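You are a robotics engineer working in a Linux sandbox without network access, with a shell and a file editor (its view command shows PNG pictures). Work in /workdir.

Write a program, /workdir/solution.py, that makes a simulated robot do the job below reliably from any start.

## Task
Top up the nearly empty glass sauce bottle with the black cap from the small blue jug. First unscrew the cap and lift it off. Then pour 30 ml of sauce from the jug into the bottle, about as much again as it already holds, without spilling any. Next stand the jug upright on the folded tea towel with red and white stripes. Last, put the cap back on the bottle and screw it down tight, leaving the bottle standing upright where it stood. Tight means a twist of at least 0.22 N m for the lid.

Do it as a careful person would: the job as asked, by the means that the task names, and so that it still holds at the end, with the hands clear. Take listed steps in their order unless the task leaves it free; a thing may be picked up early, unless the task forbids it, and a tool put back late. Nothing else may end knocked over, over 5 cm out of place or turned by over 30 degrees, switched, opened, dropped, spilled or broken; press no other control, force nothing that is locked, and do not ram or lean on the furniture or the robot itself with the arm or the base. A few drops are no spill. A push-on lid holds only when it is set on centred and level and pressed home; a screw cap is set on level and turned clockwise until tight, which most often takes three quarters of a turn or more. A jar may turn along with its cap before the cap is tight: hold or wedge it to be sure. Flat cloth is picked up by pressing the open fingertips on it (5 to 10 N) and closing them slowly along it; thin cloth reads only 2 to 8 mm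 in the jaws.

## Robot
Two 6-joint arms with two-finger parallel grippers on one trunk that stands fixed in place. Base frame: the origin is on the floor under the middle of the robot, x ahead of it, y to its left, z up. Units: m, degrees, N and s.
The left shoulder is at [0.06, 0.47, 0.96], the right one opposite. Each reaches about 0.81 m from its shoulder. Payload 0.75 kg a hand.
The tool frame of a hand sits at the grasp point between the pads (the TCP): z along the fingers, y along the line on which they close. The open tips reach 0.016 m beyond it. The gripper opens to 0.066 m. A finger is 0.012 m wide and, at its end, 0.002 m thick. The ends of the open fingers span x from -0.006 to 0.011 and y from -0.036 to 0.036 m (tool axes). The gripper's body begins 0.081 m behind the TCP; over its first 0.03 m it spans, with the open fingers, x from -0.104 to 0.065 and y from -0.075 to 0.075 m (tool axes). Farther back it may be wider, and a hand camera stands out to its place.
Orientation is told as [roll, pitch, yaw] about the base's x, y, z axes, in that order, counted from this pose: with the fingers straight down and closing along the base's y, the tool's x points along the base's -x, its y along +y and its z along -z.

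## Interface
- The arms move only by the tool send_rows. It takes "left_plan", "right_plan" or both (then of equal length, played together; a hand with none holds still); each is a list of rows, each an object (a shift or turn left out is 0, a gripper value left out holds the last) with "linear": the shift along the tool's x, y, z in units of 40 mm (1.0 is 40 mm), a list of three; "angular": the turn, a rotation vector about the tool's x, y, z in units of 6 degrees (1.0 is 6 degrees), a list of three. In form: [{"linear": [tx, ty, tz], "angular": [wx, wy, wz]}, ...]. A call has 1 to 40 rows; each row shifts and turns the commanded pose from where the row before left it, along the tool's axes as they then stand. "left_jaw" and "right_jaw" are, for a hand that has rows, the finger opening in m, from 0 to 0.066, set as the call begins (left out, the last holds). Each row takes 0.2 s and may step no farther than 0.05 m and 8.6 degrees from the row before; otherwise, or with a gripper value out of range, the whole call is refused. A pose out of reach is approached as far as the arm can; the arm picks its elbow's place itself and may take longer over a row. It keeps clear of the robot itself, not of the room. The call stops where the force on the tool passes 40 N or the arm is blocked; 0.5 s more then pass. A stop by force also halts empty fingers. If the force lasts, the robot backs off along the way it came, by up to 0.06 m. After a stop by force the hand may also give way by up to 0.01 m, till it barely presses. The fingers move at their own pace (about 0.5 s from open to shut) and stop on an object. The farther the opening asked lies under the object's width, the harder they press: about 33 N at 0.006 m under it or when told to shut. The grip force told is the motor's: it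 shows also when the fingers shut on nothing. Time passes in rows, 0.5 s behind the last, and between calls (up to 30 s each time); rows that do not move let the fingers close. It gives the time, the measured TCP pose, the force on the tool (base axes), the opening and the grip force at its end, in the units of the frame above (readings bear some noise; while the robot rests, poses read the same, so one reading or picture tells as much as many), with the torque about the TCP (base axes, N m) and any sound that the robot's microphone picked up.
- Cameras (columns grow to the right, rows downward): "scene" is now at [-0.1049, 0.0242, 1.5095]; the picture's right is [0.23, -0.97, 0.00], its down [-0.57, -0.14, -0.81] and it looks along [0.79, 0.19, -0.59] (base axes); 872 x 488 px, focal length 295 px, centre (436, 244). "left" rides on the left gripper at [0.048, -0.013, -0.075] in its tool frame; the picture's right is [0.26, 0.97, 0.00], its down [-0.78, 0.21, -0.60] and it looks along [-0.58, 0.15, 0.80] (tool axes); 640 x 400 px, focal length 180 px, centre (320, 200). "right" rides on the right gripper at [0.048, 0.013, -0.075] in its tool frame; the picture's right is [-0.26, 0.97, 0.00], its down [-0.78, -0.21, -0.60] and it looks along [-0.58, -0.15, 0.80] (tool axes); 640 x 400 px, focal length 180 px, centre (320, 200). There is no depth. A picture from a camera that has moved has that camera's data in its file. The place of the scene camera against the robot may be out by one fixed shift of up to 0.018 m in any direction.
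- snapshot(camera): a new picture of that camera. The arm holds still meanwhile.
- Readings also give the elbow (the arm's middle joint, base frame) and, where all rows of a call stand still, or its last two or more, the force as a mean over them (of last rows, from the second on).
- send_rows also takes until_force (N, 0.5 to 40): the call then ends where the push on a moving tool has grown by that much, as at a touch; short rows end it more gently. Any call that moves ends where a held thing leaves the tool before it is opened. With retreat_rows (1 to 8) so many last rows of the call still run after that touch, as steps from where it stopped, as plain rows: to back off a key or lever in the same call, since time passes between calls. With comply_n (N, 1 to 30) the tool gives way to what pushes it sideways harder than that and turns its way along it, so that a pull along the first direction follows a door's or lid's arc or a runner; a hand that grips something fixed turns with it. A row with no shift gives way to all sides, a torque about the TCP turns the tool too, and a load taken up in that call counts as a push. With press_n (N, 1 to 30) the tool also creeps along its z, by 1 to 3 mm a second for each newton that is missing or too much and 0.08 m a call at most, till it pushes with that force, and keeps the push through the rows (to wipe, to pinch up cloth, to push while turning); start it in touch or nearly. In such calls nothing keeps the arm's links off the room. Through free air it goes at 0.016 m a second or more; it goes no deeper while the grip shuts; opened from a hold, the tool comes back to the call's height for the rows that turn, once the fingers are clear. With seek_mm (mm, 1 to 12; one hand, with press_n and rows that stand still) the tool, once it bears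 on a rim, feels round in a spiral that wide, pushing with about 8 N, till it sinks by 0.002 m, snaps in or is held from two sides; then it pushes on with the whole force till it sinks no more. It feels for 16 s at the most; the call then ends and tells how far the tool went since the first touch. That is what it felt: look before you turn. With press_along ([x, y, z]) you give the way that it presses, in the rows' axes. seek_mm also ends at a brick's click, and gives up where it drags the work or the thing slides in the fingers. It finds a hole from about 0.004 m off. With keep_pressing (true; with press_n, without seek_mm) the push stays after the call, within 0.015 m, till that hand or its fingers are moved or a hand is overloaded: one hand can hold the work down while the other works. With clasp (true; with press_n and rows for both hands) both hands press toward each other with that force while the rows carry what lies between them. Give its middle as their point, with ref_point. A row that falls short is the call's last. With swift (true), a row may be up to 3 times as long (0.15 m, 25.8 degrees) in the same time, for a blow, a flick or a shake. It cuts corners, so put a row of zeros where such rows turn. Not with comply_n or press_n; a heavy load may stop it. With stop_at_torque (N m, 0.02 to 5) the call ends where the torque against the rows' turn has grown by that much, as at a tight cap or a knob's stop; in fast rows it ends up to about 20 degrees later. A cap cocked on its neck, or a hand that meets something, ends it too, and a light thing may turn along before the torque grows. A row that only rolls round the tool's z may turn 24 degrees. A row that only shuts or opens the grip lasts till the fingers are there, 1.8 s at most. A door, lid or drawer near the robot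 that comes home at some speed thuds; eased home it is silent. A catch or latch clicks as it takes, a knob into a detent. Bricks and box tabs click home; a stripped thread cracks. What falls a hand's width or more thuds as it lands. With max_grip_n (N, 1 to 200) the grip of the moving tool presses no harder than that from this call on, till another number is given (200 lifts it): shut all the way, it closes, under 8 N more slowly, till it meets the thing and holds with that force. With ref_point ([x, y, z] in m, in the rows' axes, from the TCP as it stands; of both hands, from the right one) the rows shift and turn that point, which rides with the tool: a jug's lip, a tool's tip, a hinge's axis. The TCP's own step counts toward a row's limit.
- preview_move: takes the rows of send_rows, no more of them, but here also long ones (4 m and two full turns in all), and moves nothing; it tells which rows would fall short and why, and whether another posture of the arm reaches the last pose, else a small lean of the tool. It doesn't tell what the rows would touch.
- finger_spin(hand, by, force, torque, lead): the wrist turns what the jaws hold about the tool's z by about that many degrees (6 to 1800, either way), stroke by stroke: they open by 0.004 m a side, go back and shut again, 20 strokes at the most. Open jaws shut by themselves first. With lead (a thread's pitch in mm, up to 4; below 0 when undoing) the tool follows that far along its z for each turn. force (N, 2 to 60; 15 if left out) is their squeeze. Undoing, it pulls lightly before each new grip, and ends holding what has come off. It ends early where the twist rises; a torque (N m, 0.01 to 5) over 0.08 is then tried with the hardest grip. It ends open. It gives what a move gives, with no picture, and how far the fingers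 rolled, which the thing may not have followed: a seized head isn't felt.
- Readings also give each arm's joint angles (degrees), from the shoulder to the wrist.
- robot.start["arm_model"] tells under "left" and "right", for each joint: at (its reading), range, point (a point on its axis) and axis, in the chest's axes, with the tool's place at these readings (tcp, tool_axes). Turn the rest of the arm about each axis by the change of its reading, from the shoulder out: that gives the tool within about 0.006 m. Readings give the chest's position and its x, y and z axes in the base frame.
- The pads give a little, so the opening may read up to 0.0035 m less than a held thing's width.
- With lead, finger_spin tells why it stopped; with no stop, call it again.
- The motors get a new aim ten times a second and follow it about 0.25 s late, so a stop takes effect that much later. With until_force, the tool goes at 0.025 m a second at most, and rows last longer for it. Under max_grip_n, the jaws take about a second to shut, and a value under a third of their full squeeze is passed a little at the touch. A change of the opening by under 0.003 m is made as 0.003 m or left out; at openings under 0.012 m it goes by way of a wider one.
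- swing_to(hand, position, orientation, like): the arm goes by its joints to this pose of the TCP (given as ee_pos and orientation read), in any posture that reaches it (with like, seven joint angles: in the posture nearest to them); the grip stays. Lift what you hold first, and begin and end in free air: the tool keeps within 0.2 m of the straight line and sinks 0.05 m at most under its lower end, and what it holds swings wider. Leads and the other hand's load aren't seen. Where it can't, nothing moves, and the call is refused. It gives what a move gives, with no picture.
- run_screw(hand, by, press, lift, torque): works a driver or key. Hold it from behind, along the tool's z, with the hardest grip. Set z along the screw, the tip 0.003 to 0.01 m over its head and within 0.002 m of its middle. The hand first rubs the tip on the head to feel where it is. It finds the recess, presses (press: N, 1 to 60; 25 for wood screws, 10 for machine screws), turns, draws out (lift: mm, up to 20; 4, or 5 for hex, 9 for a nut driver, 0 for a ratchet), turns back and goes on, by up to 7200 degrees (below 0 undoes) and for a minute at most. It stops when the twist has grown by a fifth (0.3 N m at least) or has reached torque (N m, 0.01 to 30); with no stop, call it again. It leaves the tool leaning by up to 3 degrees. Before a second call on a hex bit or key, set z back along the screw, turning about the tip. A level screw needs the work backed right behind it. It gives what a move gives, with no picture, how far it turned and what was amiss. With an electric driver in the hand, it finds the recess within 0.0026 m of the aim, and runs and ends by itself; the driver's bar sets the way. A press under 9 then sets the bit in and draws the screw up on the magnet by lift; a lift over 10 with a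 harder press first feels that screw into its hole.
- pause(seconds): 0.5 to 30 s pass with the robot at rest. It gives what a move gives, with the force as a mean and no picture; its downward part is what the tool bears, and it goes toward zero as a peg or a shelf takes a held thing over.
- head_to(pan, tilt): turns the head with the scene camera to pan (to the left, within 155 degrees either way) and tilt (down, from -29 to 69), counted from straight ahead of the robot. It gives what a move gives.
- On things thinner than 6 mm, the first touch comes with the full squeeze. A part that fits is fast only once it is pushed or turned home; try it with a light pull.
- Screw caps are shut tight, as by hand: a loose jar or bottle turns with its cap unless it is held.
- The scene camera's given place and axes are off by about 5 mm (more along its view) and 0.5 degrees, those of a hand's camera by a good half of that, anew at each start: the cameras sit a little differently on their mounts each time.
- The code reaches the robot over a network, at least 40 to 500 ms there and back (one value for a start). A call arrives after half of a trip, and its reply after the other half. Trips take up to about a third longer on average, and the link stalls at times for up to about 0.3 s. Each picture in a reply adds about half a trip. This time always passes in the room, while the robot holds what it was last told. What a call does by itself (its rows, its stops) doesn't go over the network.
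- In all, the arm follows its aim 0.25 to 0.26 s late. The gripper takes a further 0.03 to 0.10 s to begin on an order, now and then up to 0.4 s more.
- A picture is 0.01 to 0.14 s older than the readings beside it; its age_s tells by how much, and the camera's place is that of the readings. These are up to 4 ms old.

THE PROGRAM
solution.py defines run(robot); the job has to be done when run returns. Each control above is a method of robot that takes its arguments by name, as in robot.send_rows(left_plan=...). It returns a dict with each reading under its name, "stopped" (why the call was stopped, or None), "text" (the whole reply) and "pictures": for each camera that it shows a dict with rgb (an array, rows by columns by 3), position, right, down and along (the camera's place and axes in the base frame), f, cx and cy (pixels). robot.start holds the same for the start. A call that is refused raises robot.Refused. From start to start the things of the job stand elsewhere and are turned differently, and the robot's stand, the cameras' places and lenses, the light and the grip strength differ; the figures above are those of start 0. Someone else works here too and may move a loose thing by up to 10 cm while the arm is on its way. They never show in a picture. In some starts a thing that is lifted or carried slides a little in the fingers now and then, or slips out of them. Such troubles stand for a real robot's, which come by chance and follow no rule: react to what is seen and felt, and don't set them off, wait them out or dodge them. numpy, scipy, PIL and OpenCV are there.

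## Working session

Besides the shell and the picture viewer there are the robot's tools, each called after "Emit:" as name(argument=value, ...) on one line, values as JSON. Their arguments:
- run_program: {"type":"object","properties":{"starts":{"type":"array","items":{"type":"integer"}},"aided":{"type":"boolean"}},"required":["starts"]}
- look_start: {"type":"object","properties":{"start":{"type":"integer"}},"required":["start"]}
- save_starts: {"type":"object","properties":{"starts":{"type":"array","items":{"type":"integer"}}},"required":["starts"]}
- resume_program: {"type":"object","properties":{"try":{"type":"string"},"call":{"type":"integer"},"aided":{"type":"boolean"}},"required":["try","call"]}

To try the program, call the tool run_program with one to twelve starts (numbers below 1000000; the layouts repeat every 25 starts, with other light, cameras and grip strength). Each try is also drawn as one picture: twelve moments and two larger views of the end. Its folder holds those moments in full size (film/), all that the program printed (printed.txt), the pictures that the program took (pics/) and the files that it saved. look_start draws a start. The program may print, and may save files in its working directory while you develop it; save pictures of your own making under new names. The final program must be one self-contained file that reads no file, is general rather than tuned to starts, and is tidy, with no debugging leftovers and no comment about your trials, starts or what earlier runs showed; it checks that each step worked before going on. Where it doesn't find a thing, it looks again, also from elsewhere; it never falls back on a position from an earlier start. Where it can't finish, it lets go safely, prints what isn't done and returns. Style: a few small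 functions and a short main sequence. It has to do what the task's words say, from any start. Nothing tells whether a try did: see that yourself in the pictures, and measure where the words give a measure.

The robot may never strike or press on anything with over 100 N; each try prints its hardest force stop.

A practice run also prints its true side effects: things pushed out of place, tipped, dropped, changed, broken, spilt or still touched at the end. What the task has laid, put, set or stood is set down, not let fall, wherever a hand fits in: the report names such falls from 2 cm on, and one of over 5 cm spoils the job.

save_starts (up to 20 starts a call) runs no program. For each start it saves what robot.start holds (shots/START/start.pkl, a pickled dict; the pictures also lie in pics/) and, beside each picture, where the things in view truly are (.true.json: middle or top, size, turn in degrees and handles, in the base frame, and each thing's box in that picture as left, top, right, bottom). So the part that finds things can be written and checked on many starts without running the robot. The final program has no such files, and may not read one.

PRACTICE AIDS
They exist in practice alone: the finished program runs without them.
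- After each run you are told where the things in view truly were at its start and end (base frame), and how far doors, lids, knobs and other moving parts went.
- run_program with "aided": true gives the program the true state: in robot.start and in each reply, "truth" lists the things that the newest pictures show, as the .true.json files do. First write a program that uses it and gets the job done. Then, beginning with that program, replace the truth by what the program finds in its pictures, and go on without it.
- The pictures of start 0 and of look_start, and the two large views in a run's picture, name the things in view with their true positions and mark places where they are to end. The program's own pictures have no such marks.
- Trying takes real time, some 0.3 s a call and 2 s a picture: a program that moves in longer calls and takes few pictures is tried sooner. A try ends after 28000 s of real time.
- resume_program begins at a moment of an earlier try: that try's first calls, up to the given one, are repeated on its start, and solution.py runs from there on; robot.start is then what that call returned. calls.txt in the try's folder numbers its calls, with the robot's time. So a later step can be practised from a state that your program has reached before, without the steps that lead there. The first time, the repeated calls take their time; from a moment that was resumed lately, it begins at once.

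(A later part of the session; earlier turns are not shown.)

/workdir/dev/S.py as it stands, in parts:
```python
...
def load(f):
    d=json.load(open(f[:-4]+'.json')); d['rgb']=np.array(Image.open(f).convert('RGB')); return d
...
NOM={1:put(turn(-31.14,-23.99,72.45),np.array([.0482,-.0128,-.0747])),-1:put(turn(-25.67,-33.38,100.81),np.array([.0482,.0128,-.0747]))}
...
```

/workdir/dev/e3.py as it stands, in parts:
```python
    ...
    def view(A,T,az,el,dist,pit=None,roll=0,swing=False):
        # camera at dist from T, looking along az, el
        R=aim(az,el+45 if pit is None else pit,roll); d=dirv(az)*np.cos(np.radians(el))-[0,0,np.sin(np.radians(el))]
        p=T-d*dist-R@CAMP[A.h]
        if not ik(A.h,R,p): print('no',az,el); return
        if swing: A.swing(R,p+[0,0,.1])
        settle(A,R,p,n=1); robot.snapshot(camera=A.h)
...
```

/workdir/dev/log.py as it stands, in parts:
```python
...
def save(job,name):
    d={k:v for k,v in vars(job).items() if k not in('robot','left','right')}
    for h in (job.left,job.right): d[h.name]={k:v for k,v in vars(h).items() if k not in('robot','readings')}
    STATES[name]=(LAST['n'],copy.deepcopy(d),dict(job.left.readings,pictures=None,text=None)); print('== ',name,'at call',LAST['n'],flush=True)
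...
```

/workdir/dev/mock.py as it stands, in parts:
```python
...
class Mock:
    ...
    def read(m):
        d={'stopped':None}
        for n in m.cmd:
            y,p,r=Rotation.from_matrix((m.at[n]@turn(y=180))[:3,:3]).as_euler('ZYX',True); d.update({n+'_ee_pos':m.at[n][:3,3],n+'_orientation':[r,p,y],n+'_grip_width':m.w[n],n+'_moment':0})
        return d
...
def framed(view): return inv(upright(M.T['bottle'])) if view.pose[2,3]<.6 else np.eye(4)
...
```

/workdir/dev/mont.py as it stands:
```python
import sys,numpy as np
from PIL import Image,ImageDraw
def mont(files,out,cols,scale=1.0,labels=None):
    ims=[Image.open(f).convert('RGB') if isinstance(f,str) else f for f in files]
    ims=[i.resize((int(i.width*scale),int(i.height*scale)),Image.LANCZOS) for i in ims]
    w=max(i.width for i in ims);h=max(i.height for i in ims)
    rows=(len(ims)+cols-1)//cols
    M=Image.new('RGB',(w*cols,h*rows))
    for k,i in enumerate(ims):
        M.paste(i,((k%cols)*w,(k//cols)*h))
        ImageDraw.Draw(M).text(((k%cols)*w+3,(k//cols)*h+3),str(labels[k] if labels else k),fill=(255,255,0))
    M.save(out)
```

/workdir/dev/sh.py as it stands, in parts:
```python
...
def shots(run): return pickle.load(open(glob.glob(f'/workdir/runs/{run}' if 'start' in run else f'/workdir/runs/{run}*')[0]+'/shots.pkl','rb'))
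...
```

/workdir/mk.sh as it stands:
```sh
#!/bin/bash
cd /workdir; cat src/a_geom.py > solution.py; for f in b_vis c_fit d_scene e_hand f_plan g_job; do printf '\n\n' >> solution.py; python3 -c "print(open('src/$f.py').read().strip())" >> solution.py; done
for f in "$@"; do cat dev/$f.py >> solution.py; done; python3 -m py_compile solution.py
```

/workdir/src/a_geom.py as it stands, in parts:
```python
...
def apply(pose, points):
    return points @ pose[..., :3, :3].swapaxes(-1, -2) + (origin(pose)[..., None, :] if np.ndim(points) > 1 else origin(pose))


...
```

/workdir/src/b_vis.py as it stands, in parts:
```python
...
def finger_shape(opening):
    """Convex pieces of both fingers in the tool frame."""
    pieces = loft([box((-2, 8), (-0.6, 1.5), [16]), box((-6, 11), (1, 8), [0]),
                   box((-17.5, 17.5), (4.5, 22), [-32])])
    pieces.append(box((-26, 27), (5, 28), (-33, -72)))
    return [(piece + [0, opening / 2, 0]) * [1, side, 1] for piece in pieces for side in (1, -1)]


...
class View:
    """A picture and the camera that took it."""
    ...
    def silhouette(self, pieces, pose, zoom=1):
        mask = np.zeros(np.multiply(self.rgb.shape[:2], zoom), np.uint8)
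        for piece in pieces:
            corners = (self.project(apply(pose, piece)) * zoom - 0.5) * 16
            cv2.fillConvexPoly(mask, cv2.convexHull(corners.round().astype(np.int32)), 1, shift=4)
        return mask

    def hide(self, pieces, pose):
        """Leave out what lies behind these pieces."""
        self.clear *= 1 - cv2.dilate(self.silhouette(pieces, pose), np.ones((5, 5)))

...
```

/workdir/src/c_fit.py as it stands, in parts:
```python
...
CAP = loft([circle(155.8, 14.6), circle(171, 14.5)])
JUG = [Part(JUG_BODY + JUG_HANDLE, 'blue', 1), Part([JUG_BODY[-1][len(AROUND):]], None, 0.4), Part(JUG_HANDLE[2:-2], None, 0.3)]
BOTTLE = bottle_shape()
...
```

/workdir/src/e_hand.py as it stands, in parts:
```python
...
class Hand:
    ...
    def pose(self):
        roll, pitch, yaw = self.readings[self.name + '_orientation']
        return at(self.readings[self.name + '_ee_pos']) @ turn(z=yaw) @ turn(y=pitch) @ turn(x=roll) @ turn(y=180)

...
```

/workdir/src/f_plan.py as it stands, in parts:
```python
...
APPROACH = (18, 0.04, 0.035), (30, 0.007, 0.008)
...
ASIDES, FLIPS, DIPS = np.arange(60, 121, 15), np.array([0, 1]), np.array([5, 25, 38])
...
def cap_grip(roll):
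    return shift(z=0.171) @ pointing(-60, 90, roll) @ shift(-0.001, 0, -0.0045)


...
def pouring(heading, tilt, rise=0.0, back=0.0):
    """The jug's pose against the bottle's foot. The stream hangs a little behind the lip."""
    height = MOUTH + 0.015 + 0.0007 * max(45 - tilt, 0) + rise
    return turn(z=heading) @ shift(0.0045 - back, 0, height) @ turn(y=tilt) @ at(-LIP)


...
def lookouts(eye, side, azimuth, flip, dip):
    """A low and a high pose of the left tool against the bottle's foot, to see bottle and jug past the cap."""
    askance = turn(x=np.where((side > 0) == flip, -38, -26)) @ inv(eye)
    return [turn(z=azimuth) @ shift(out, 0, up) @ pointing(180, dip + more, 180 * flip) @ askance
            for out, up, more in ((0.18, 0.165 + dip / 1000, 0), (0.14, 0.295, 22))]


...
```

```bash
cd /workdir; cat dev/mock.py dev/log.py dev/S.py dev/res.py dev/sub.py; export OMP_NUM_THREADS=1 OPENBLAS_NUM_THREADS=1; ./mk.sh; time python3 dev/mock.py "[7]" -v 2>&1 | tail -50
```

```text
import sys,os,json,pickle,time
from PIL import Image
for _f in ('a_geom','b_vis','c_fit','d_scene','e_hand','f_plan','g_job'): exec(compile(open(f'/workdir/src/{_f}.py').read(),_f,'exec'))
from scipy.spatial import cKDTree
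from scipy.spatial.transform import Rotation
np.set_printoptions(suppress=True,linewidth=200,precision=3)
PLAY=PLAY*0; SAG=SAG*0
V='-v' in sys.argv
def load(f):
    d=json.load(open(f[:-4]+'.json')); d['rgb']=np.array(Image.open(f).convert('RGB')); return d
def dense(lo,hi,n=12): 
    g=[np.linspace(a,b,max(2,int(abs(b-a)/n)+2)) for a,b in zip(lo,hi)]; return np.array(list(product(*g)))/1000
BODY=np.vstack([dense((-26,-75,-111),(27,75,-81)),dense((40,-25,-92),(62,25,-72)),dense((-110,-21,-140),(-70,21,-95)),dense((-70,-21,-125),(40,21,-85)),dense((-35,-35,-240),(35,35,-111))])
def fingers(w): return np.vstack([apply(shift(y=s*w/2),dense((-a,s*b,z0),(a,s*c,z1),8)) for s in(1,-1) for a,b,c,z0,z1 in((6,0,3,0,16),(12,2,12,-20,0),(22,5,26,-72,-25))])
PTS={'bottle':np.vstack([circle(z,np.interp(z,[0,84,110,134,168],[24,24,19.5,12,12]),AROUND[::2]) for z in np.arange(0,169,4)]),
 'jug':np.vstack([(1-t)*p[:48]+t*p[48:] for p in JUG_BODY for t in (0,.25,.5,.75,1)]+JUG_HANDLE+[circle(0,15)]),'cap':np.vstack([circle(z,14.6,AROUND[::2]) for z in (156,163,171)])}
class Mock:
    class Refused(Exception): pass
    def __init__(m,s):
        m.s=s; t=json.load(open(f'/workdir/shots/{s}/pics/000_scene.true.json'))['things']; g=lambda n:[x for x in t if x['name']==n][0]
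        b,j,w=g('hot sauce bottle'),g('cream jug'),g('folded tea towel'); m.start=pickle.load(open(f'/workdir/shots/{s}/start.pkl','rb'))
        m.T={'bottle':shift(*b['centre'][:2],.915)@turn(z=b['yaw']-90),'jug':shift(*j['centre'][:2],.915)@turn(z=j['yaw']+180)@shift(.018)}; m.T['cap']=m.T['bottle'].copy(); m.T0=dict(m.T)
        m.towel=shift(*w['centre'][:2],.915)@turn(z=w['yaw']); S=[]
        for x in t:
            if x['name'] in('date stamp','empty seltzer can','empty carton','folded tea towel','dirty plate'): S.append((x['name'][-5:],apply(shift(*x['centre'])@turn(z=x['yaw']),dense(-500*np.array(x['size']),500*np.array(x['size']),8))))
            if x['name']=='can crusher ram':
                S.append(('crusher',dense((-50,-50,0),(50,50,300))+[*x['centre'][:2],.915]))
                S+=[('carton',dense((-48,-48,0),(48,48,235))+[x['centre'][0]+.072,x['centre'][1]-.4-.115*k,.915]) for k in range(3)]
        m.static=[(n,cKDTree(p)) for n,p in S]
        m.pic=load(f'/workdir/shots/{s}/pics/000_scene.png'); B,J=pickle.load(open(f'/workdir/shots/{s}/found.pkl','rb')); m.off=(B-m.T['bottle'])[:3,3]; v=View(m.pic)
        mask=cv2.dilate(sum(v.silhouette([x for part in sh for x in part[0]],shift(*m.off)@T) for sh,T in((BOTTLE,m.T['bottle']),(JUG,m.T['jug']))),disc(3)); m.bare=cv2.inpaint(m.pic['rgb'],(mask>0).astype(np.uint8),3,cv2.INPAINT_TELEA)
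        m.cmd={n:shift(.3004,.47*k,1.158)@turn(y=180) for n,k in(('left',1),('right',-1))}; m.at=dict(m.cmd); m.w={'left':.066,'right':.066}; m.hold={'left':None,'right':None}
        m.on=True; m.thread=280; m.level=24; m.near={}; m.clock=0; m.calls=0; m.step=''; m.lee={}; m.start.update(m.read())
    def read(m):
        d={'stopped':None}
        for n in m.cmd:
            y,p,r=Rotation.from_matrix((m.at[n]@turn(y=180))[:3,:3]).as_euler('ZYX',True); d.update({n+'_ee_pos':m.at[n][:3,3],n+'_orientation':[r,p,y],n+'_grip_width':m.w[n],n+'_moment':0})
        return d
    def head_to(m,**k): pass
    def pause(m,seconds): m.clock+=seconds
    def snapshot(m,camera):
        m.clock+=1
        if camera!='scene': return {'pictures':{camera:m.start['pictures'][camera]}}
        p=dict(m.pic,rgb=m.bare.copy()); v=View(p); held=[h[0] for h in m.hold.values() if h]
        if 'jug' not in held: p['rgb'][v.silhouette(JUG_BODY+JUG_HANDLE,shift(*m.off)@m.T['jug'])>0]=(40,80,180)
        if 'bottle' not in held: p['rgb'][v.silhouette(BOTTLE[3].pieces+BOTTLE[4].pieces,shift(*m.off)@m.T['bottle'])>0]=(150,30,20)
        return {'pictures':{'scene':p}}
    def note(m,key,d,who):
        key=(m.step,key)
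        if d<m.near.get(key,(9,))[0]: m.near[key]=(d,who)
    def send_rows(m,**k):
        n='left' if 'left_plan' in k else 'right'; o='right' if n=='left' else 'left'; side=1 if n=='left' else -1; jaw=k.get(n+'_jaw'); m.calls+=1; stopped=None; m.clock+=.8
        f=sys._getframe(1); names=[]
        while f.f_code.co_name!='attempt': names.append(f.f_code.co_name); f=f.f_back
        who='/'.join(x for x in names[-2::-1] if x not in('send','follow','wrapped'))+str(m.calls)
        if jaw: m.w[n]=jaw; m.hold[n]=None
        elif jaw==0:
            tcp=m.at[n][:3,3]; name=min(m.T,key=lambda x:norm(apply(m.T[x],PTS[x])-tcp,axis=1).min()); p=apply(inv(m.T[name]),tcp); name=name if name=='jug' else 'cap' if p[2]>.165 else 'bottle'; m.hold[n]=(name,inv(m.at[n])@m.T[name])
            m.w[n]={'cap':.0286,'bottle':.046 if p[2]<.1 else .024,'jug':.009 if p[0]<-.045 else .06}[name]
        for row in k[n+'_plan']:
            q0=inverse(side,m.at[n]); m.clock+=.2; a=np.array(row.get('angular',[0,0,0]))*6; m.cmd[n]=m.cmd[n]@shift(*np.array(row.get('linear',[0,0,0]))*.04)@turn(*a); m.at[n]=m.cmd[n]; h=m.hold[n]
            if h and h[0]=='cap':
                c=inv(m.T['bottle'])@m.at[n]@h[1]; r=np.hypot(*apply(c,[0,0,.1558])[:2])
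                if 'roll' in names and r<.004:
                    m.thread=np.clip(m.thread+a[2],-10,999); m.on=m.thread>0
                    if m.thread>280 and a[2]>0: stopped='torque'
                low=apply(c,[0,0,.1558])[2]; floor=.1665 if lean(c)>5 else .1585
                if m.on: m.at[n]=shift(*m.T['bottle'][:3,2]*(.1558-low))@m.at[n]
                elif r<.02 and low<floor: m.at[n]=shift(*m.T['bottle'][:3,2]*(floor-low))@m.at[n]
            elif h:
                T=m.at[n]@h[1]; q=apply(inv(m.towel),T[:3,3]); floor=.932 if abs(q[0])<.083 and abs(q[1])<.108 else .915
                if T[2,3]<floor: m.at[n]=shift(z=floor-T[2,3])@m.at[n]
            if h: m.T[h[0]]=m.at[n]@h[1]
            if m.on and not(m.hold['left'] and m.hold['left'][0]=='cap'): m.T['cap']=m.T['bottle']
            q=inverse(side,m.at[n]); e=np.r_[q-LOWEST,HIGHEST-q]; key=(m.step,n[0]+str(e.argmin()%6+1))
            if e.min()<m.lee.get(key,(1e9,))[0]: m.lee[key]=(e.min(),who)
            if q[2]<m.lee.get((m.step,n[0]+'elbow'),(1e9,))[0]+40: m.lee[(m.step,n[0]+'elbow')]=(q[2]-40,who)
            dq=q-q0; need=62 if h and h[0]=='jug' else 47 if h and h[0]=='bottle' else 41
            if dq[1]*dq[2]<0 and min(abs(dq[1:3]))>.05 and q[2]-need<m.lee.get((m.step,n[0]+'both'),(1e9,))[0]: m.lee[(m.step,n[0]+'both')]=(q[2]-need,who)
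            m.level=max(m.level,24+(lean(m.T['jug'])-45)*2.15/1.51)
            def cloud(n):
                s=1 if n=='left' else -1; a,b=inverse(s,m.at[n])[:2]; el=(shift(*shoulder(s))@turn(z=-s*a)@turn(y=b+CRANK)@shift(z=UPPER_ARM))[:3,3]; wr=apply(m.at[n],[0,0,-WRIST])
                return np.vstack([apply(m.at[n],BODY)]+[el+t*(wr-el)+np.vstack([np.eye(3),-np.eye(3)])*.04 for t in np.linspace(0,1,9)]),apply(m.at[n],fingers(m.w[n]))
            body,fing=cloud(n); mine=[(n[0].upper(),body),(n[0]+'fing',fing)]+([(h[0],apply(m.T[h[0]],PTS[h[0]]))] if h else [])
            others=m.static+[(o[0].upper(),cKDTree(np.vstack(cloud(o))))]+[(x,cKDTree(apply(m.T[x],PTS[x]))) for x in m.T if not(h and h[0]==x) and not(x=='cap' and m.on)]
            for a_,P in mine:
                if a_ not in m.T or not{'lower','lift_off','hoist'}&set(names): m.note(a_+'-counter',P[P[:,0]>.27,2].min(initial=9)-.915,who)
                for b_,tree in others:
                    if {a_,b_}=={'cap','bottle'} or (b_ in 'LR' and a_ in m.T and m.hold[o] and 'jug' not in (a_,m.hold[o][0])) or (a_,b_)==('jug','towel') and 'lower' in names: continue
                    if a_[1:]=='fing' and b_ in m.T and ({'take','let_go','roll','withdraw','seat_cap'}&set(names) or h and h[0]=='cap' and m.on): continue
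                    m.note(a_+'-'+b_,tree.query(P,distance_upper_bound=.05)[0].min(),who)
            if stopped: m.cmd[n]=m.at[n]; break
        return dict(m.read(),stopped=stopped)
def which(shape): return M.T['jug' if shape[0].colour=='blue' else 'bottle']
def framed(view): return inv(upright(M.T['bottle'])) if view.pose[2,3]<.6 else np.eye(4)
def visible(view,shape,T):
    o=[(len(P),sample(view.clear,view.project(P)[None]).sum()) for _,P,_ in outlines(view,shape,T,3) if len(P)]; return sum(b for a,b in o)/max(1,sum(a for a,b in o))
def locate(view,shape,*a):
    T=framed(view)@which(shape); key=(M.step,shape[0].colour=='blue',sys._getframe(2).f_code.co_name); v=visible(view,shape,T); M.vis[key]=min(M.vis.get(key,1),v)
    if key[2] in('track','align'): M.vis[key+('lip',)]=min(M.vis.get(key+('lip',),1),sample(view.clear,view.project(apply(T,LIP))[None,None])[0,0])
    return T,.5
def search(view,shape,near=None): return shift(*M.off)@which(shape),.5
def fit(views,shape,*a):
    if len(views)>1: M.vis[(M.step,True,'second')]=min(M.vis.get((M.step,True,'second'),1),visible(views[1],shape,framed(views[1])@which(shape)))
    return framed(views[0])@which(shape),.5
_gauge=gauge
def gauge(v,b,a): _gauge(v,b,a); return M.level
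def find_eye(view,tool,opening): return tool@{1:put(turn(-31.14,-23.99,72.45),np.array([.0482,-.0128,-.0747])),-1:put(turn(-25.67,-33.38,100.81),np.array([.0482,.0128,-.0747]))}[int(np.sign(tool[1,3]))]
_choose,_attempt,_print=choose,attempt,print
def choose(what,table,*choices):
    r=_choose(what,table,*choices); t=f"{what.split()[0][:5]}{what.split()[-1][:3]}={table.max():.2f}"+(str([int(x) for x in r]).replace(' ','') if what=='pour' else '')
    if t not in PL and (table.max()<.6 or what=='pour'): PL.append(t)
    if V: _print('plan',what,[x[:2,3] if isinstance(x,np.ndarray) else x for x in r],table.max())
    return r
_ph=plan_height
def plan_height(s,g,a,b):
    h=_ph(s,g,a,b); PL.append(f'jug{b[:2,3].round(2)}h{h}'); return h
def attempt(step,job): M.step=step.__name__; return _attempt(step,job)
def print(*a):
    if V or a[0][:3] in('Try','Not') and a[0] not in PL0: _print(*a); PL0.append(a[0])
if os.environ.get('EXTRA'): exec(os.environ['EXTRA'])
for s in eval(sys.argv[1]):
    M=Mock(s); M.vis={}; PL=[]; PL0=[]; t0=time.time(); run(M)
    d=inv(M.T0['bottle'])@M.T['bottle']
    _print(f'== {s} calls {M.calls} clock {M.clock:.0f} {time.time()-t0:.0f}s off {norm(d[:3,3])*1000:.0f} yaw {spin(d)[2]:.0f}',*PL)
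    _print('   ',*[f'{k[0]}:{k[1]}={v[0]*1000:.0f}({v[1]})' for k,v in M.near.items() if v[0]<.018 and k[1] not in('jug-bottle','lfing-R') or v[0]<.004],*[f'{k[0]}:{k[1]}={v[0]:.0f}deg({v[1]})' for k,v in M.lee.items() if v[0]<-1],
      *[f'vis{k[0][:4]}{"J" if k[1] else "B"}{"".join(k[2:])}={v:.2f}' for k,v in M.vis.items() if v<(.6 if k[0]=='pour' else .35)],flush=True)


# ---- development logging
import pickle, time, traceback, sys, base64, copy
np.set_printoptions(suppress=True, linewidth=200, precision=4)
SHOTS, LAST, STATES, SPENT, TIMES = [], {}, {}, {}, []
def thing(name):
    l=[x for x in LAST.get('truth') or [] if x['name']==name and x['centre'][0]<.78]
    return l[0] if l else None
def true(*names):
    return ' '.join(f"{n[:5]}{np.round(np.array(t['centre'])*1000).astype(int)}y{t.get('yaw')}t{t.get('tilt')}" for n in names or ('hot sauce bottle','cream jug','lid') for t in [thing(n)] if t)
def caller(k=2):
    f=sys._getframe(k); names=[]
    while f and f.f_code.co_name not in ('run','_run'): names.append(f.f_code.co_name); f=f.f_back
    return '/'.join(n for n in names[::-1] if n not in('find','<lambda>','<genexpr>','<listcomp>','attempt','wrapped','take','pick'))
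def keep(tag,view,shape,T,q,guess=None,a=()):
    SHOTS.append(dict(tag=tag.split('/')[0],rgb=view.rgb.astype(np.uint8),cam=view.pose,f=view.focal,c=view.centre,clear=view.clear.astype(np.uint8),T=T,guess=guess,args=a,q=q,shape=[tuple(p) for p in shape],truth=LAST.get('truth'),readings={k:v for k,v in LAST.items() if k[:5] in('left_','right')}))
_locate=locate
def locate(view,shape,guess,*a,**k):
    T,q=_locate(view,shape,guess,*a,**k); tag=caller()
    print(f"[{LAST.get('n')}] #{len(SHOTS)} {tag} q{q:.2f}",((middle_of(shape,T)-middle_of(shape,guess))*1000).round().astype(int),spin(T@inv(guess)).round().astype(int),true() if VERBOSE else '',flush=True)
    keep(tag,view,shape,T,q,guess,a)
    return T,q
_search=search
def search(view,shape,near=None):
    T,q=_search(view,shape,near); tag=caller()
    print(f"[{LAST.get('n')}] #{len(SHOTS)} {tag} scene q{q:.2f}",(T[:2,3]*1000).round(),round(bearing(T[:3,0])),'' if near is None else ((T[:3,3]-near)*1000).round()); keep(tag,view,shape,T,q)
    return T,q
_choose=choose
def choose(what,options,margins):
    r=_choose(what,options,margins); print('plan',what,[x[:2,3] if isinstance(x,np.ndarray) else x for x in r],np.round(list(margins(*r)),1)); return r
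class Spy:
    def __init__(s,r): s.r=r; s.start=r.start; s.Refused=r.Refused; LAST.update(r.start); LAST['n']=0
    def __getattr__(s,name):
        def call(**k):
            t=time.time(); x=getattr(s.r,name)(**k); SPENT[name]=round(SPENT.get(name,0)+time.time()-t,1); TIMES.append((LAST['n']+1,caller(),round(time.time()-t,1),round(x.get('clock',0)-LAST['clock'],1))); LAST['n']+=1; LAST.update({a:b for a,b in x.items() if a!='pictures'})
            extra=[l[:160] for l in x['text'].split('\n') if any(w in l.lower() for w in('sound','stopped','hear','short'))]
            if extra: print(f"[{LAST['n']}]",caller(),extra)
            return x
        return call
_grip=Hand.grip
def grip(self,opening):
    w=_grip(self,opening); print(f"[{LAST['n']}]",caller(),self.name,'grip',w,true()); return w
Hand.grip=grip
VERBOSE=False; RESUME=None; UNTIL=None
def save(job,name):
    d={k:v for k,v in vars(job).items() if k not in('robot','left','right')}
    for h in (job.left,job.right): d[h.name]={k:v for k,v in vars(h).items() if k not in('robot','readings')}
    STATES[name]=(LAST['n'],copy.deepcopy(d),dict(job.left.readings,pictures=None,text=None)); print('== ',name,'at call',LAST['n'],flush=True)
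def wrapped(step):
    def wrapped(job):
        if UNTIL==step.__name__: save(job,UNTIL); raise SystemExit
        save(job,step.__name__); return step(job)
    wrapped.__name__=step.__name__; wrapped.__doc__=step.__doc__
    return wrapped
_run=run
def run(robot):
    global STEPS
    t0=time.time(); spy=Spy(robot)
    STEPS=[wrapped(s) for s in STEPS]
    try:
        if RESUME:
            name,(n,d,readings)=pickle.loads(base64.b64decode(RESUME)); LAST['n']=n; readings.update(robot.start)
            job=SimpleNamespace(**d,robot=spy)
            for side in ('left','right'):
                h=Hand.__new__(Hand); vars(h).update(d[side],robot=spy,readings=readings); setattr(job,side,h)
            if 'experiment' in globals(): experiment(job)
            else:
                for step in STEPS[[s.__name__ for s in STEPS].index(name):]: step(job)
        else: _run(spy)
    except SystemExit: pass
    except Exception: traceback.print_exc(limit=-3,file=sys.stdout)
    finally:
        open('times.txt','w').write('\n'.join(' '.join(map(str,t)) for t in TIMES)); pickle.dump(SHOTS,open('shots.pkl','wb')); pickle.dump(STATES,open('states.pkl','wb')); print('calls',LAST['n'],'clock',LAST['clock'],'real',round(time.time()-t0),SPENT,'cpu',round(time.process_time()),time.strftime('%T',time.gmtime(t0)))
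import os,json,pickle,glob
from PIL import Image,ImageDraw
for _f in ('a_geom','b_vis','c_fit','d_scene','f_plan'):
    if os.path.exists(f'/workdir/src/{_f}.py'): exec(compile(open(f'/workdir/src/{_f}.py').read(),_f,'exec'))
from mont import mont
np.set_printoptions(suppress=True,linewidth=200,precision=4)
def load(f):
    d=json.load(open(f[:-4]+'.json')); d['rgb']=np.array(Image.open(f).convert('RGB')); return d
def rpy(o,p): return shift(*p)@turn(z=o[2])@turn(y=o[1])@turn(x=o[0])@turn(y=180)
NOM={1:put(turn(-31.14,-23.99,72.45),np.array([.0482,-.0128,-.0747])),-1:put(turn(-25.67,-33.38,100.81),np.array([.0482,.0128,-.0747]))}
def tool_of(pic,side): return View(pic).pose@inv(NOM[side])
def truth(s):
    t=json.load(open(f'/workdir/shots/{s}/pics/000_scene.true.json'))['things']; g=lambda n:[x for x in t if x['name']==n][0]
    b,j,w=g('hot sauce bottle'),g('cream jug'),g('folded tea towel')
    return dict(bottle=shift(*b['centre'][:2],.915)@turn(z=b['yaw']-90),jug=shift(*j['centre'][:2],.915)@turn(z=j['yaw']+180)@shift(.018),towel=shift(*w['centre'][:2],.932)@turn(z=w['yaw']))
def overlay(view,items,k=3,pad=25,gamma=.7,flip=False,size=None):
    U=[view.project(P) for sh,T in items for _,P,_ in outlines(view,[Part(*p) for p in sh],T,2.5)]; A=np.vstack(U)
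    h,w=view.rgb.shape[:2]; lo=np.clip(A.min(0)-pad,0,[w-20,h-20]).astype(int); hi=np.clip(A.max(0)+pad,20,[w,h]).astype(int)
    if size: k=min(size[0]/(hi-lo)[0],size[1]/(hi-lo)[1])
    im=Image.fromarray((255*(view.rgb/255)**gamma*(.75+.25*view.clear[...,None])).astype(np.uint8)).crop((*lo,*hi)).resize(tuple(((hi-lo)*k).astype(int)),Image.BICUBIC); d=ImageDraw.Draw(im)
    for i,u in enumerate(U):
        for x,y in (u-lo)*k: d.rectangle([x-.6,y-.6,x+.4,y+.4],fill=[(0,255,0),(255,0,255),(0,255,255),(255,255,0)][i%4])
    return im.rotate(180) if flip else im
import sys,glob,pickle,base64
S=pickle.load(open(glob.glob(f'/workdir/runs/{sys.argv[1]}*')[0]+'/states.pkl','rb')); n=sys.argv[2]
open('/workdir/solution.py','a').write(f"RESUME={base64.b64encode(pickle.dumps((n,S[n])))!r}\n"+(f"UNTIL={sys.argv[3]!r}\n" if len(sys.argv)>3 else ''))
print('resume at call',S[n][0])
def sub(p,a,b):
    p='/workdir/'+p; s=open(p).read(); assert a in s,(p,a); open(p,'w').write(s.replace(a,b))
def between(p,a,b,new):
    p='/workdir/'+p; s=open(p).read(); i=s.index(a); j=s.index(b,i) if b else len(s); open(p,'w').write(s[:i]+new+s[j:])
plan take the bottle [np.int64(0), np.int64(30)] 1.143765108755605
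Traceback (most recent call last):
  File "/workdir/dev/mock.py", line 123, in <module>
    M=Mock(s); M.vis={}; PL=[]; PL0=[]; t0=time.time(); run(M)
                                                        ~~~^^^
  File "g_job", line 484, in run
  File "/workdir/dev/mock.py", line 118, in attempt
    def attempt(step,job): M.step=step.__name__; return _attempt(step,job)
                                                        ~~~~~~~~^^^^^^^^^^
  File "g_job", line 460, in attempt
  File "g_job", line 311, in lift_bottle
  File "g_job", line 112, in fetch_by_neck
    if t not in PL and (table.max()<.6 or what=='pour'): PL.append(t)
            ^^^^^^^^^^^^^^^^^^^^^^^^^^^^^^^^^^^^^^^^^^^^^^^^^^^^^^^^^
  File "g_job", line 58, in grasp
    tcp=m.at[n][:3,3]; name=min(m.T,key=lambda x:norm(apply(m.T[x],PTS[x])-tcp,axis=1).min()); p=apply(inv(m.T[name]),tcp); name=name if name=='jug' else 'cap' if p[2]>.165 else 'bottle'; m.hold[n]=(name,inv(m.at[n])@m.T[name])
    ^^^^^^^^^^^^^^^^^^^^^^^^^^^^^^^^^^^^^^^^^^^^
  File "e_hand", line 104, in travel
    if len(views)>1: M.vis[(M.step,True,'second')]=min(M.vis.get((M.step,True,'second'),1),visible(views[1],shape,framed(views[1])@which(shape)))
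                ^^^^^^^^^^^^^^^^^^^^^^^^^^^^^^^^^^^^^^^^^^^^^^^^^^^^^^^
  File "e_hand", line 98, in swing
    def locate(view,shape,*a):
            ^^^^^^^^^^^^^^^^^^
  File "e_hand", line 68, in follow
    if m.on: m.at[n]=shift(*m.T['bottle'][:3,2]*(.1558-low))@m.at[n]
      ^^^^^^^^^^^^^^^^^^^^^^^^^^^^^^^^^^^^^^^^^^^^^^^^^^^^^^^^^^^^^^
  File "e_hand", line 50, in send
    if d<m.near.get(key,(9,))[0]: m.near[key]=(d,who)
                             ^^^^^^^^^^^^^^^^^^^^^^^^
  File "/workdir/dev/mock.py", line 84, in send_rows
    body,fing=cloud(n); mine=[(n[0].upper(),body),(n[0]+'fing',fing)]+([(h[0],apply(m.T[h[0]],PTS[h[0]]))] if h else [])
              ~~~~~^^^
  File "/workdir/dev/mock.py", line 82, in cloud
    s=1 if n=='left' else -1; a,b=inverse(s,m.at[n])[:2]; el=(shift(*shoulder(s))@turn(z=-s*a)@turn(y=b+CRANK)@shift(z=UPPER_ARM))[:3,3]; wr=apply(m.at[n],[0,0,-WRIST])
                                                                     ^^^^^^^^
NameError: name 'shoulder' is not defined
real	0m1.064s
user	0m0.740s
sys	0m0.189s
```

```bash
cd /workdir; sed -i 's/shift(\*shoulder(s))/at(root(s))/' dev/mock.py; sed -i "s/exec(compile(open(f'\/workdir\/src\/{_f}.py').read(),_f,'exec'))/exec(compile(open(f'\/workdir\/src\/{_f}.py').read(),f'\/workdir\/src\/{_f}.py','exec'))/" dev/mock.py dev/S.py; export OMP_NUM_THREADS=1 OPENBLAS_NUM_THREADS=1; time python3 dev/mock.py "[7]" -v 2>&1 | tail -50
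```

```text
plan take the bottle [np.int64(0), np.int64(30)] 1.143765108755605
plan move the jug [np.int64(201)] 0.20580006663721828
plan take the jug's handle [np.int64(1)] 1.816196621548379
plan take the jug's handle [np.int64(1)] 1.816196621548379
plan stand the bottle [np.int64(0)] 0.28942773966113156
plan pour [np.int64(105), np.int64(105), np.int64(0), np.int64(38)] 0.43928958700625104
plan take the jug's handle [np.int64(1)] 0.9993733764813099
plan pour [np.int64(105), np.int64(105), np.int64(0), np.int64(38)] 0.43929411301160504
plan stand the jug on the towel [array([ 0.46, -0.12]), np.int64(45)] 1.0810355868286883
plan take the open bottle [np.int64(10)] 1.5459585464209211
Done.
== 7 calls 184 clock 625 17s off 4 yaw 5 movejug=0.21 jug[0.34 0.14]h0.165 standbot=0.29 pourpou=0.44[105,105,0,38]
    lift_bottle:bottle-counter=0(fetch_by_neck/grasp/take/grip5) move_jug:jug-counter=0(grasp/take/grip24) move_jug:jug-stamp=17(set_down/lower/lift/bend30) pour:jug-counter=-0(fetch_jug/grasp/take/grip81) screw_on:bottle-counter=-0(fetch_by_body/grasp/take/grip128) visliftBlift_off=0.31 vispourJlift_off=0.52 vispourJalign=0.01 vispourJsecond=0.02 vispourJtrack=0.07 visretuBreturn_bottle=0.33
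real	0m17.540s
user	0m17.325s
sys	0m0.240s
```

```bash
cd /workdir; cat > dev/y1.py <<'E'
IM=[]
_loc=locate
def locate(view,shape,*a):
    T,q=_loc(view,shape,*a)
    if M.step=='pour' and view.pose[2,3]<.6 and len(IM)<3: draw(view)
    return T,q
def draw(view):
    im=np.zeros(view.rgb.shape,np.uint8)+(view.clear[...,None]*120).astype(np.uint8)
    F=framed(view)
    for sh,T,c in((BOTTLE[1:],M.T['bottle'],(255,120,0)),(JUG,M.T['jug'],(60,120,255))):
        m=view.silhouette([p for part in sh for p in part.pieces],F@T)>0; im[m]=(im[m]*.4+np.array(c)*.6)
    IM.append(im); Image.fromarray(np.hstack(IM)).save('/tmp/a.png')
_fit=fit
def fit(views,shape,*a):
    if len(views)>1 and len(IM) in (1,): draw(views[1])
    return _fit(views,shape,*a)
E
export OMP_NUM_THREADS=1 OPENBLAS_NUM_THREADS=1; EXTRA="$(cat dev/y1.py)" python3 dev/mock.py "[7]" | tail -3
```

```text
== 7 calls 184 clock 625 19s off 4 yaw 5 movejug=0.21 jug[0.34 0.14]h0.165 standbot=0.29 pourpou=0.44[105,105,0,38]
    lift_bottle:bottle-counter=0(fetch_by_neck/grasp/take/grip5) move_jug:jug-counter=0(grasp/take/grip24) move_jug:jug-stamp=17(set_down/lower/lift/bend30) pour:jug-counter=-0(fetch_jug/grasp/take/grip81) screw_on:bottle-counter=-0(fetch_by_body/grasp/take/grip128) visliftBcheck=0.31 vispourJfind=0.01 vispourJcheck=0.52 vispourJsecond=0.02 visretuBcheck=0.33
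```

View /tmp/a.png

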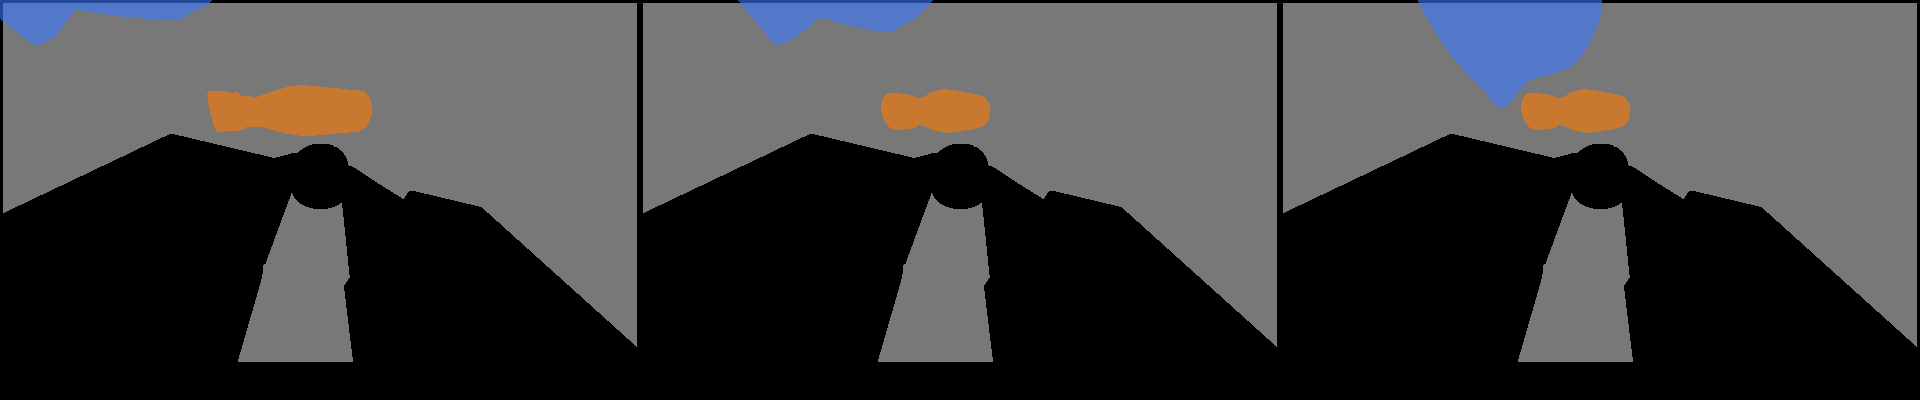

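```bash
cd /workdir; grep -n "askance" -B6 -A6 src_old2/f_plan.py | head -60; grep -n "APPROACH" src_old2/*.py | head; for s in 6 7 ; do grep -E "pour|plan" runs/029_start$s/printed.txt | head -30; done; ls runs | tail -15
```

```text
147-
148-
149-def plan_handle(survey, jug):
150-    return choose("take the jug's handle", [(1,), (-1,)], lambda side: right_margins(survey, jug, handle_grip(side)))[0]
151-
152-
153:def lookout(eye, azimuth, flip, dip, askance):
154-    """The left tool's pose against the bottle's foot, from which its camera sees the bottle past the cap."""
155:    camera = pointing(azimuth + 180, dip, 180 * flip) @ turn(x=-askance)
156-    return put(camera, apply(turn(z=azimuth), [0.18, 0, 0.165 + dip / 1000])) @ inv(eye)
157-
158-
159-class PourPlanner:
160-    """Where the spout points and from where the left hand watches, for a bottle at a place."""
161-
plan take the bottle [-80, 30] [1.5 0.6 2.2]
plan take the bottle [-80, 30] [1.5 0.6 2.2]
plan take the bottle [-90, 30] [1.5 0.6 1.3]
plan move the jug [array([ 0.34, -0.08]), 90, -1] [0.8 2.3 2.8 1.3 0.6 0.7]
plan take the jug's handle [-1] [2.4 2.6 1.4]
plan take the jug's handle [-1] [2.4 2.6 1.4]
==  pour at call 172
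[173] #36 pour/fetch_jug/seek scene q0.58 [347. -61.] 93 
plan take the jug's handle [-1] [2.4 2.6 1.4]
[176] #37 pour/fetch_jug q0.63 [ -3 -23  18] [ 0 -2 -1] 
[179] #38 pour/fetch_jug q0.52 [-12   5  -3] [-1  0 -1] 
[181] #39 pour/fetch_jug q0.43 [0 0 0] [ 0  0 -3] 
[184] pour/fetch_jug right grip 0.009 hot s[383 116 999]y-130.0t0 cream[353 -87 965]y-91.0t0 lid[ 296  472 1149]y160.0t4
[187] #40 pour/fetch_jug/check q0.32 [ 5 -4 -1] [ 5 -3 -1] 
[192] #41 pour/seek scene q0.37 [377. 118.] 134 
[196] #42 pour/watch q0.27 [-8 -3  7] [ 1 -2  2] 
[199] #43 pour/watch q0.25 [ 1 -3 -4] [0 0 1] 
[205] #44 pour/trickle q0.15 [0 0 0] [0 0 0] 
[205] #45 pour/trickle q0.15 [0 0 0] [0 0 0] 
Trying to pour 30 ml into the bottle: the left hand does not see its thing where it should be.
==  pour at call 212
[213] #46 pour/seek scene q0.36 [377. 118.] 134 
[217] #47 pour/watch q0.26 [-9 -2  6] [ 1 -3  2] 
[219] #48 pour/watch q0.25 [ 1 -4 -4] [0 0 1] 
[219] #49 pour/watch q0.27 [ 4  0 -3] [-4  3  2] 
[225] #50 pour/trickle q0.15 [0 0 0] [0 0 0] 
[225] #51 pour/trickle q0.15 [0 0 0] [0 0 0] 
Trying to pour 30 ml into the bottle: the left hand does not see its thing where it should be.
==  pour at call 232
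[233] #52 pour/seek scene q0.37 [377. 118.] 134 
plan take the bottle [0, 22] [1.1 1.  1.7]
plan move the jug [array([0.36, 0.14]), 15, 1] [1.3 2.6 1.5 1.6 0.4 0.8]
plan take the jug's handle [1] [2.7 1.4 1.7]
plan take the jug's handle [1] [2.7 1.4 1.7]
==  pour at call 120
[121] #21 pour/fetch_jug/seek scene q0.60 [365. 136.] 16 
plan take the jug's handle [1] [2.7 1.1 1.7]
[124] #22 pour/fetch_jug q0.44 [8 8 0] [-3  1 -1] 
[127] #23 pour/fetch_jug q0.42 [-4  2  2] [ 0 -2 -2] 
[129] #24 pour/fetch_jug q0.29 [ 0 -1  1] [0 0 1] 
[132] pour/fetch_jug right grip 0.0088 hot s[452  24 999]y-45.0t0 cream[347 118 965]y-168.0t0 lid[ 298  473 1150]y-141.0t2
[135] #25 pour/fetch_jug/check q0.30 [ 1 -4 -3] [ 0  1 -1] 
[139] #26 pour/seek scene q0.35 [448.  38.] -131 
[143] #27 pour/watch q0.37 [ 8 -3 15] [-2 -2 -5] 
[145] #28 pour/watch q0.37 [ 0  0 -1] [ 0  0 -1] 
[151] #29 pour/trickle q0.42 [ 2 15 -3] [-5  7  3] 
pour 21.6 30.0 lip [-29.2  14.9  73.1] [-7.7 23.6  2.4] next 23.5
[155] #30 pour/trickle q0.34 [0 0 4] [ 0 -1  0] 
pour 22.0 29.4 lip [ 0.1 -0.9 44.8] [ 0.7 22.5 -0.3] next 27.0
[160] #31 pour/trickle q0.38 [-1  1 -2] [ 0 -1  0] 
pour 21.4 30.3 lip [-1.7 -1.5 17.2] [ 0.4 26.  -0.5] next 30.5
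[165] #32 pour/trickle q0.39 [-1  0  0] [0 0 0] 
pour 21.4 30.3 lip [-2.   0.1 17.5] [ 0.3 30.5 -0.1] next 34.0
[169] #33 pour/trickle q0.39 [0 0 2] [0 0 0] 
pour 21.4 30.3 lip [ 0.6 -0.5 18.6] [ 0.2 33.8 -0.1] next 37.5
[172] #34 pour/trickle q0.39 [ 0 -1  0] [0 0 0] 
pour 21.4 30.3 lip [ 0.3 -0.9 14.9] [ 0.1 37.7 -0.1] next 41.0
[175] #35 pour/trickle q0.39 [-1 -1  0] [0 0 0] 
pour 21.4 30.3 lip [-0.1 -1.8 14.4] [ 0.3 41.  -0.1] next 44.5
[179] #36 pour/trickle q0.41 [ 0 -2  1] [0 0 0] 
028_start22
028_start28
028_start3
029_start0
029_start1
029_start11
029_start13
029_start2
029_start4
029_start6
029_start7
030_start0
030_start1
030_start13
030_start7
```

```bash
cd /workdir; grep -n "lookout(" src_old2/*.py; cat dev/pz.py dev/sh.py; cd dev; python3 - <<'E'
import pickle,numpy as np
from PIL import Image
ims=[]
for r,ks in(('029_start7',[29,30,36]),('029_start6',[43,44])):
    exec(open('S.py').read())
    S=pickle.load(open(f'../runs/{r}/shots.pkl','rb'))
    ims+=[S[k]['rgb'] for k in ks]
ims.append(ims[0]*0)
Image.fromarray(np.vstack([np.hstack(ims[:3]),np.hstack(ims[3:])])).save('/tmp/a.png')
E
```

```text
src_old2/f_plan.py:153:def lookout(eye, azimuth, flip, dip, askance):
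src_old2/f_plan.py:177:        tool = shift(*place) @ lookout(self.eye, *sight)
src_old2/f_plan.py:182:        watcher = apply(lookout(self.eye, *sight), np.vstack([HAND, box((-15, 15), (-15, 15), [20])]))
src_old2/f_plan.py:205:        return best[0], lookout(self.eye, *self.sight(*best))
from sh import *
S_=shots(sys.argv[1]); idx=eval(sys.argv[2]); bi=int(sys.argv[3]); cols=int(sys.argv[4]); z=float(sys.argv[5]); ims=[]
for i in idx:
    s=S_[i]; v=view_of(s); B=S_[bi]['T']; pts=v.project(apply(B,box((-35,35),(-35,35),(-10,200)))); lo=np.maximum(pts.min(0),0).astype(int); hi=pts.max(0).astype(int)
    if not ims: L,H=lo,hi
    im=cv2.resize(np.ascontiguousarray((255*(s['rgb'][L[1]:H[1],L[0]:H[0]]/255)**.7).astype(np.uint8)),None,fx=z,fy=z,interpolation=cv2.INTER_CUBIC)
    if i==idx[0] or len(sys.argv)>6:
      for sh,T,c in((S_[bi]['shape'],B,(0,255,0)),(s['shape'],s['T'],(255,0,255))):
        for _,P,_ in outlines(v,[Part(*p) for p in sh],T,2.5):
            for u in (v.project(P)-L)*z: cv2.circle(im,tuple(u.astype(int)),1,c,-1)
    cv2.putText(im,str(i),(3,15),0,.5,(255,255,0),1); ims.append(im)
while len(ims)%cols: ims.append(ims[0]*0)
Image.fromarray(np.vstack([np.hstack(ims[k:k+cols]) for k in range(0,len(ims),cols)])).save('/tmp/a.png')
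from S import *
import sys
def shots(run): return pickle.load(open(glob.glob(f'/workdir/runs/{run}' if 'start' in run else f'/workdir/runs/{run}*')[0]+'/shots.pkl','rb'))
def view_of(s):
    c=s['cam']; v=View(dict(rgb=s['rgb'],f=s['f'],cx=s['c'][0],cy=s['c'][1],right=c[:3,0],down=c[:3,1],along=c[:3,2],position=c[:3,3])); v.clear=s['clear'].astype(np.float32); return v
if __name__=='__main__':
    S_=shots(sys.argv[1]); idx=eval(sys.argv[2]) if len(sys.argv)>2 else range(len(S_)); cols=int(sys.argv[3]) if len(sys.argv)>3 else 5; pad=int(sys.argv[4]) if len(sys.argv)>4 else 15
    mont([overlay(view_of(S_[i]),[(S_[i]['shape'],S_[i]['T'])],flip=True,size=(1500//cols,1500//cols*3//4),pad=pad) for i in idx],'/tmp/a.png',cols,labels=[f"{i} {S_[i]['tag']} {S_[i]['q']:.2f}" for i in idx])
```

View /tmp/a.png

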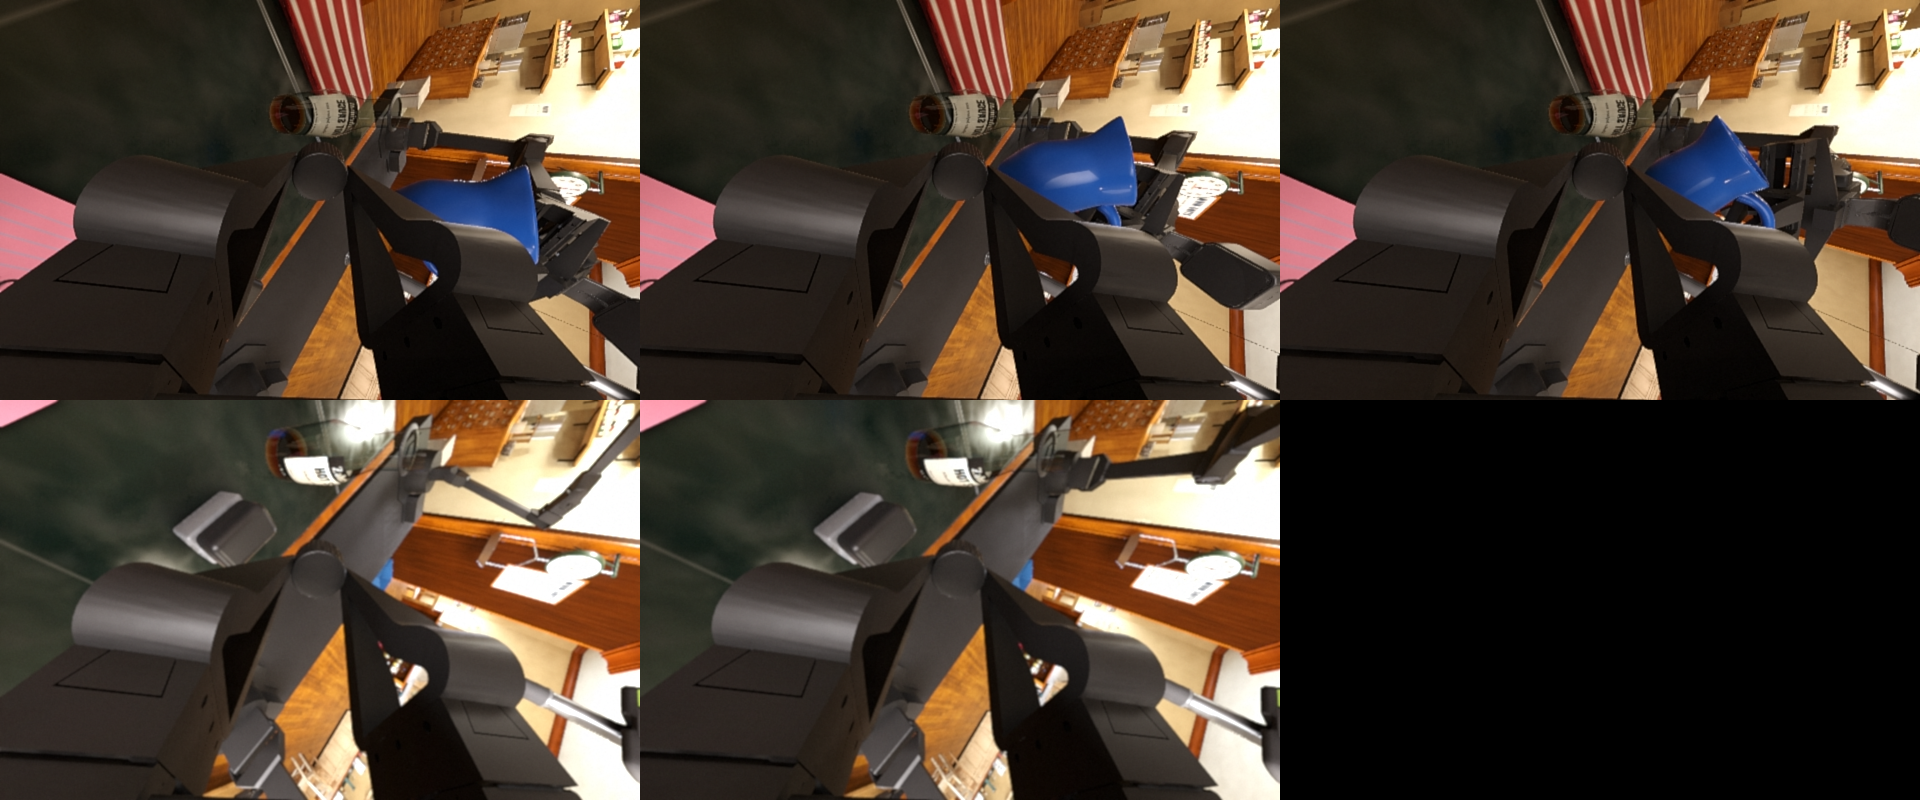

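```bash
cd /workdir/dev; sed -i "s/('a_geom','b_vis','c_fit','d_scene','f_plan')/('a_geom','b_vis','c_fit','d_scene','e_hand','f_plan','g_job')/" S.py; cat > y2.py <<'E'
from S import *
import sys
exec(sys.argv[1] if len(sys.argv)>1 else '')
eye=NOM[1]; bg=pickle.load(open('../runs/029_start6/shots.pkl','rb'))[43]['rgb']
def pic(tool,jug):
    c=tool@eye; v=View(dict(rgb=bg,f=180,cx=320,cy=200,right=c[:3,0],down=c[:3,1],along=c[:3,2],position=c[:3,3]))
    v.hide(finger_shape(.0286)+[apply(inv(cap_grip(0)),p) for p in CAP],tool)
    im=(bg*.5*(1-v.clear[...,None])+v.clear[...,None]*120).astype(np.uint8)
    for sh,T,col in((BOTTLE[1:],np.eye(4),(255,120,0)),(JUG,jug,(60,120,255))):
        m=v.silhouette([p for part in sh for p in part.pieces],T)>0; im[m]=(im[m]*.5+np.array(col)*.5)
    return cv2.resize(im[:260],None,fx=.5,fy=.5,interpolation=cv2.INTER_AREA)
rows=[]
for side,flip in product((1,-1),(0,1)):
  for dip in DIPS[[0,-1]]:
    L=lookouts(eye,np.array(side),side*90,np.array(flip),dip)
    r=np.hstack([pic(L[k],pouring(0,*st)) for st,k in((APPROACH[0],0),(APPROACH[0],1),(APPROACH[1],0),(APPROACH[1],1),([45],0),([62],0))]); cv2.putText(r,f'{side} {flip} {dip}',(5,120),0,.5,(255,255,0)); rows.append(r)
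Image.fromarray(np.vstack(rows)).save('/tmp/a.png')
E
python3 y2.py
```

```text
(no output)
```

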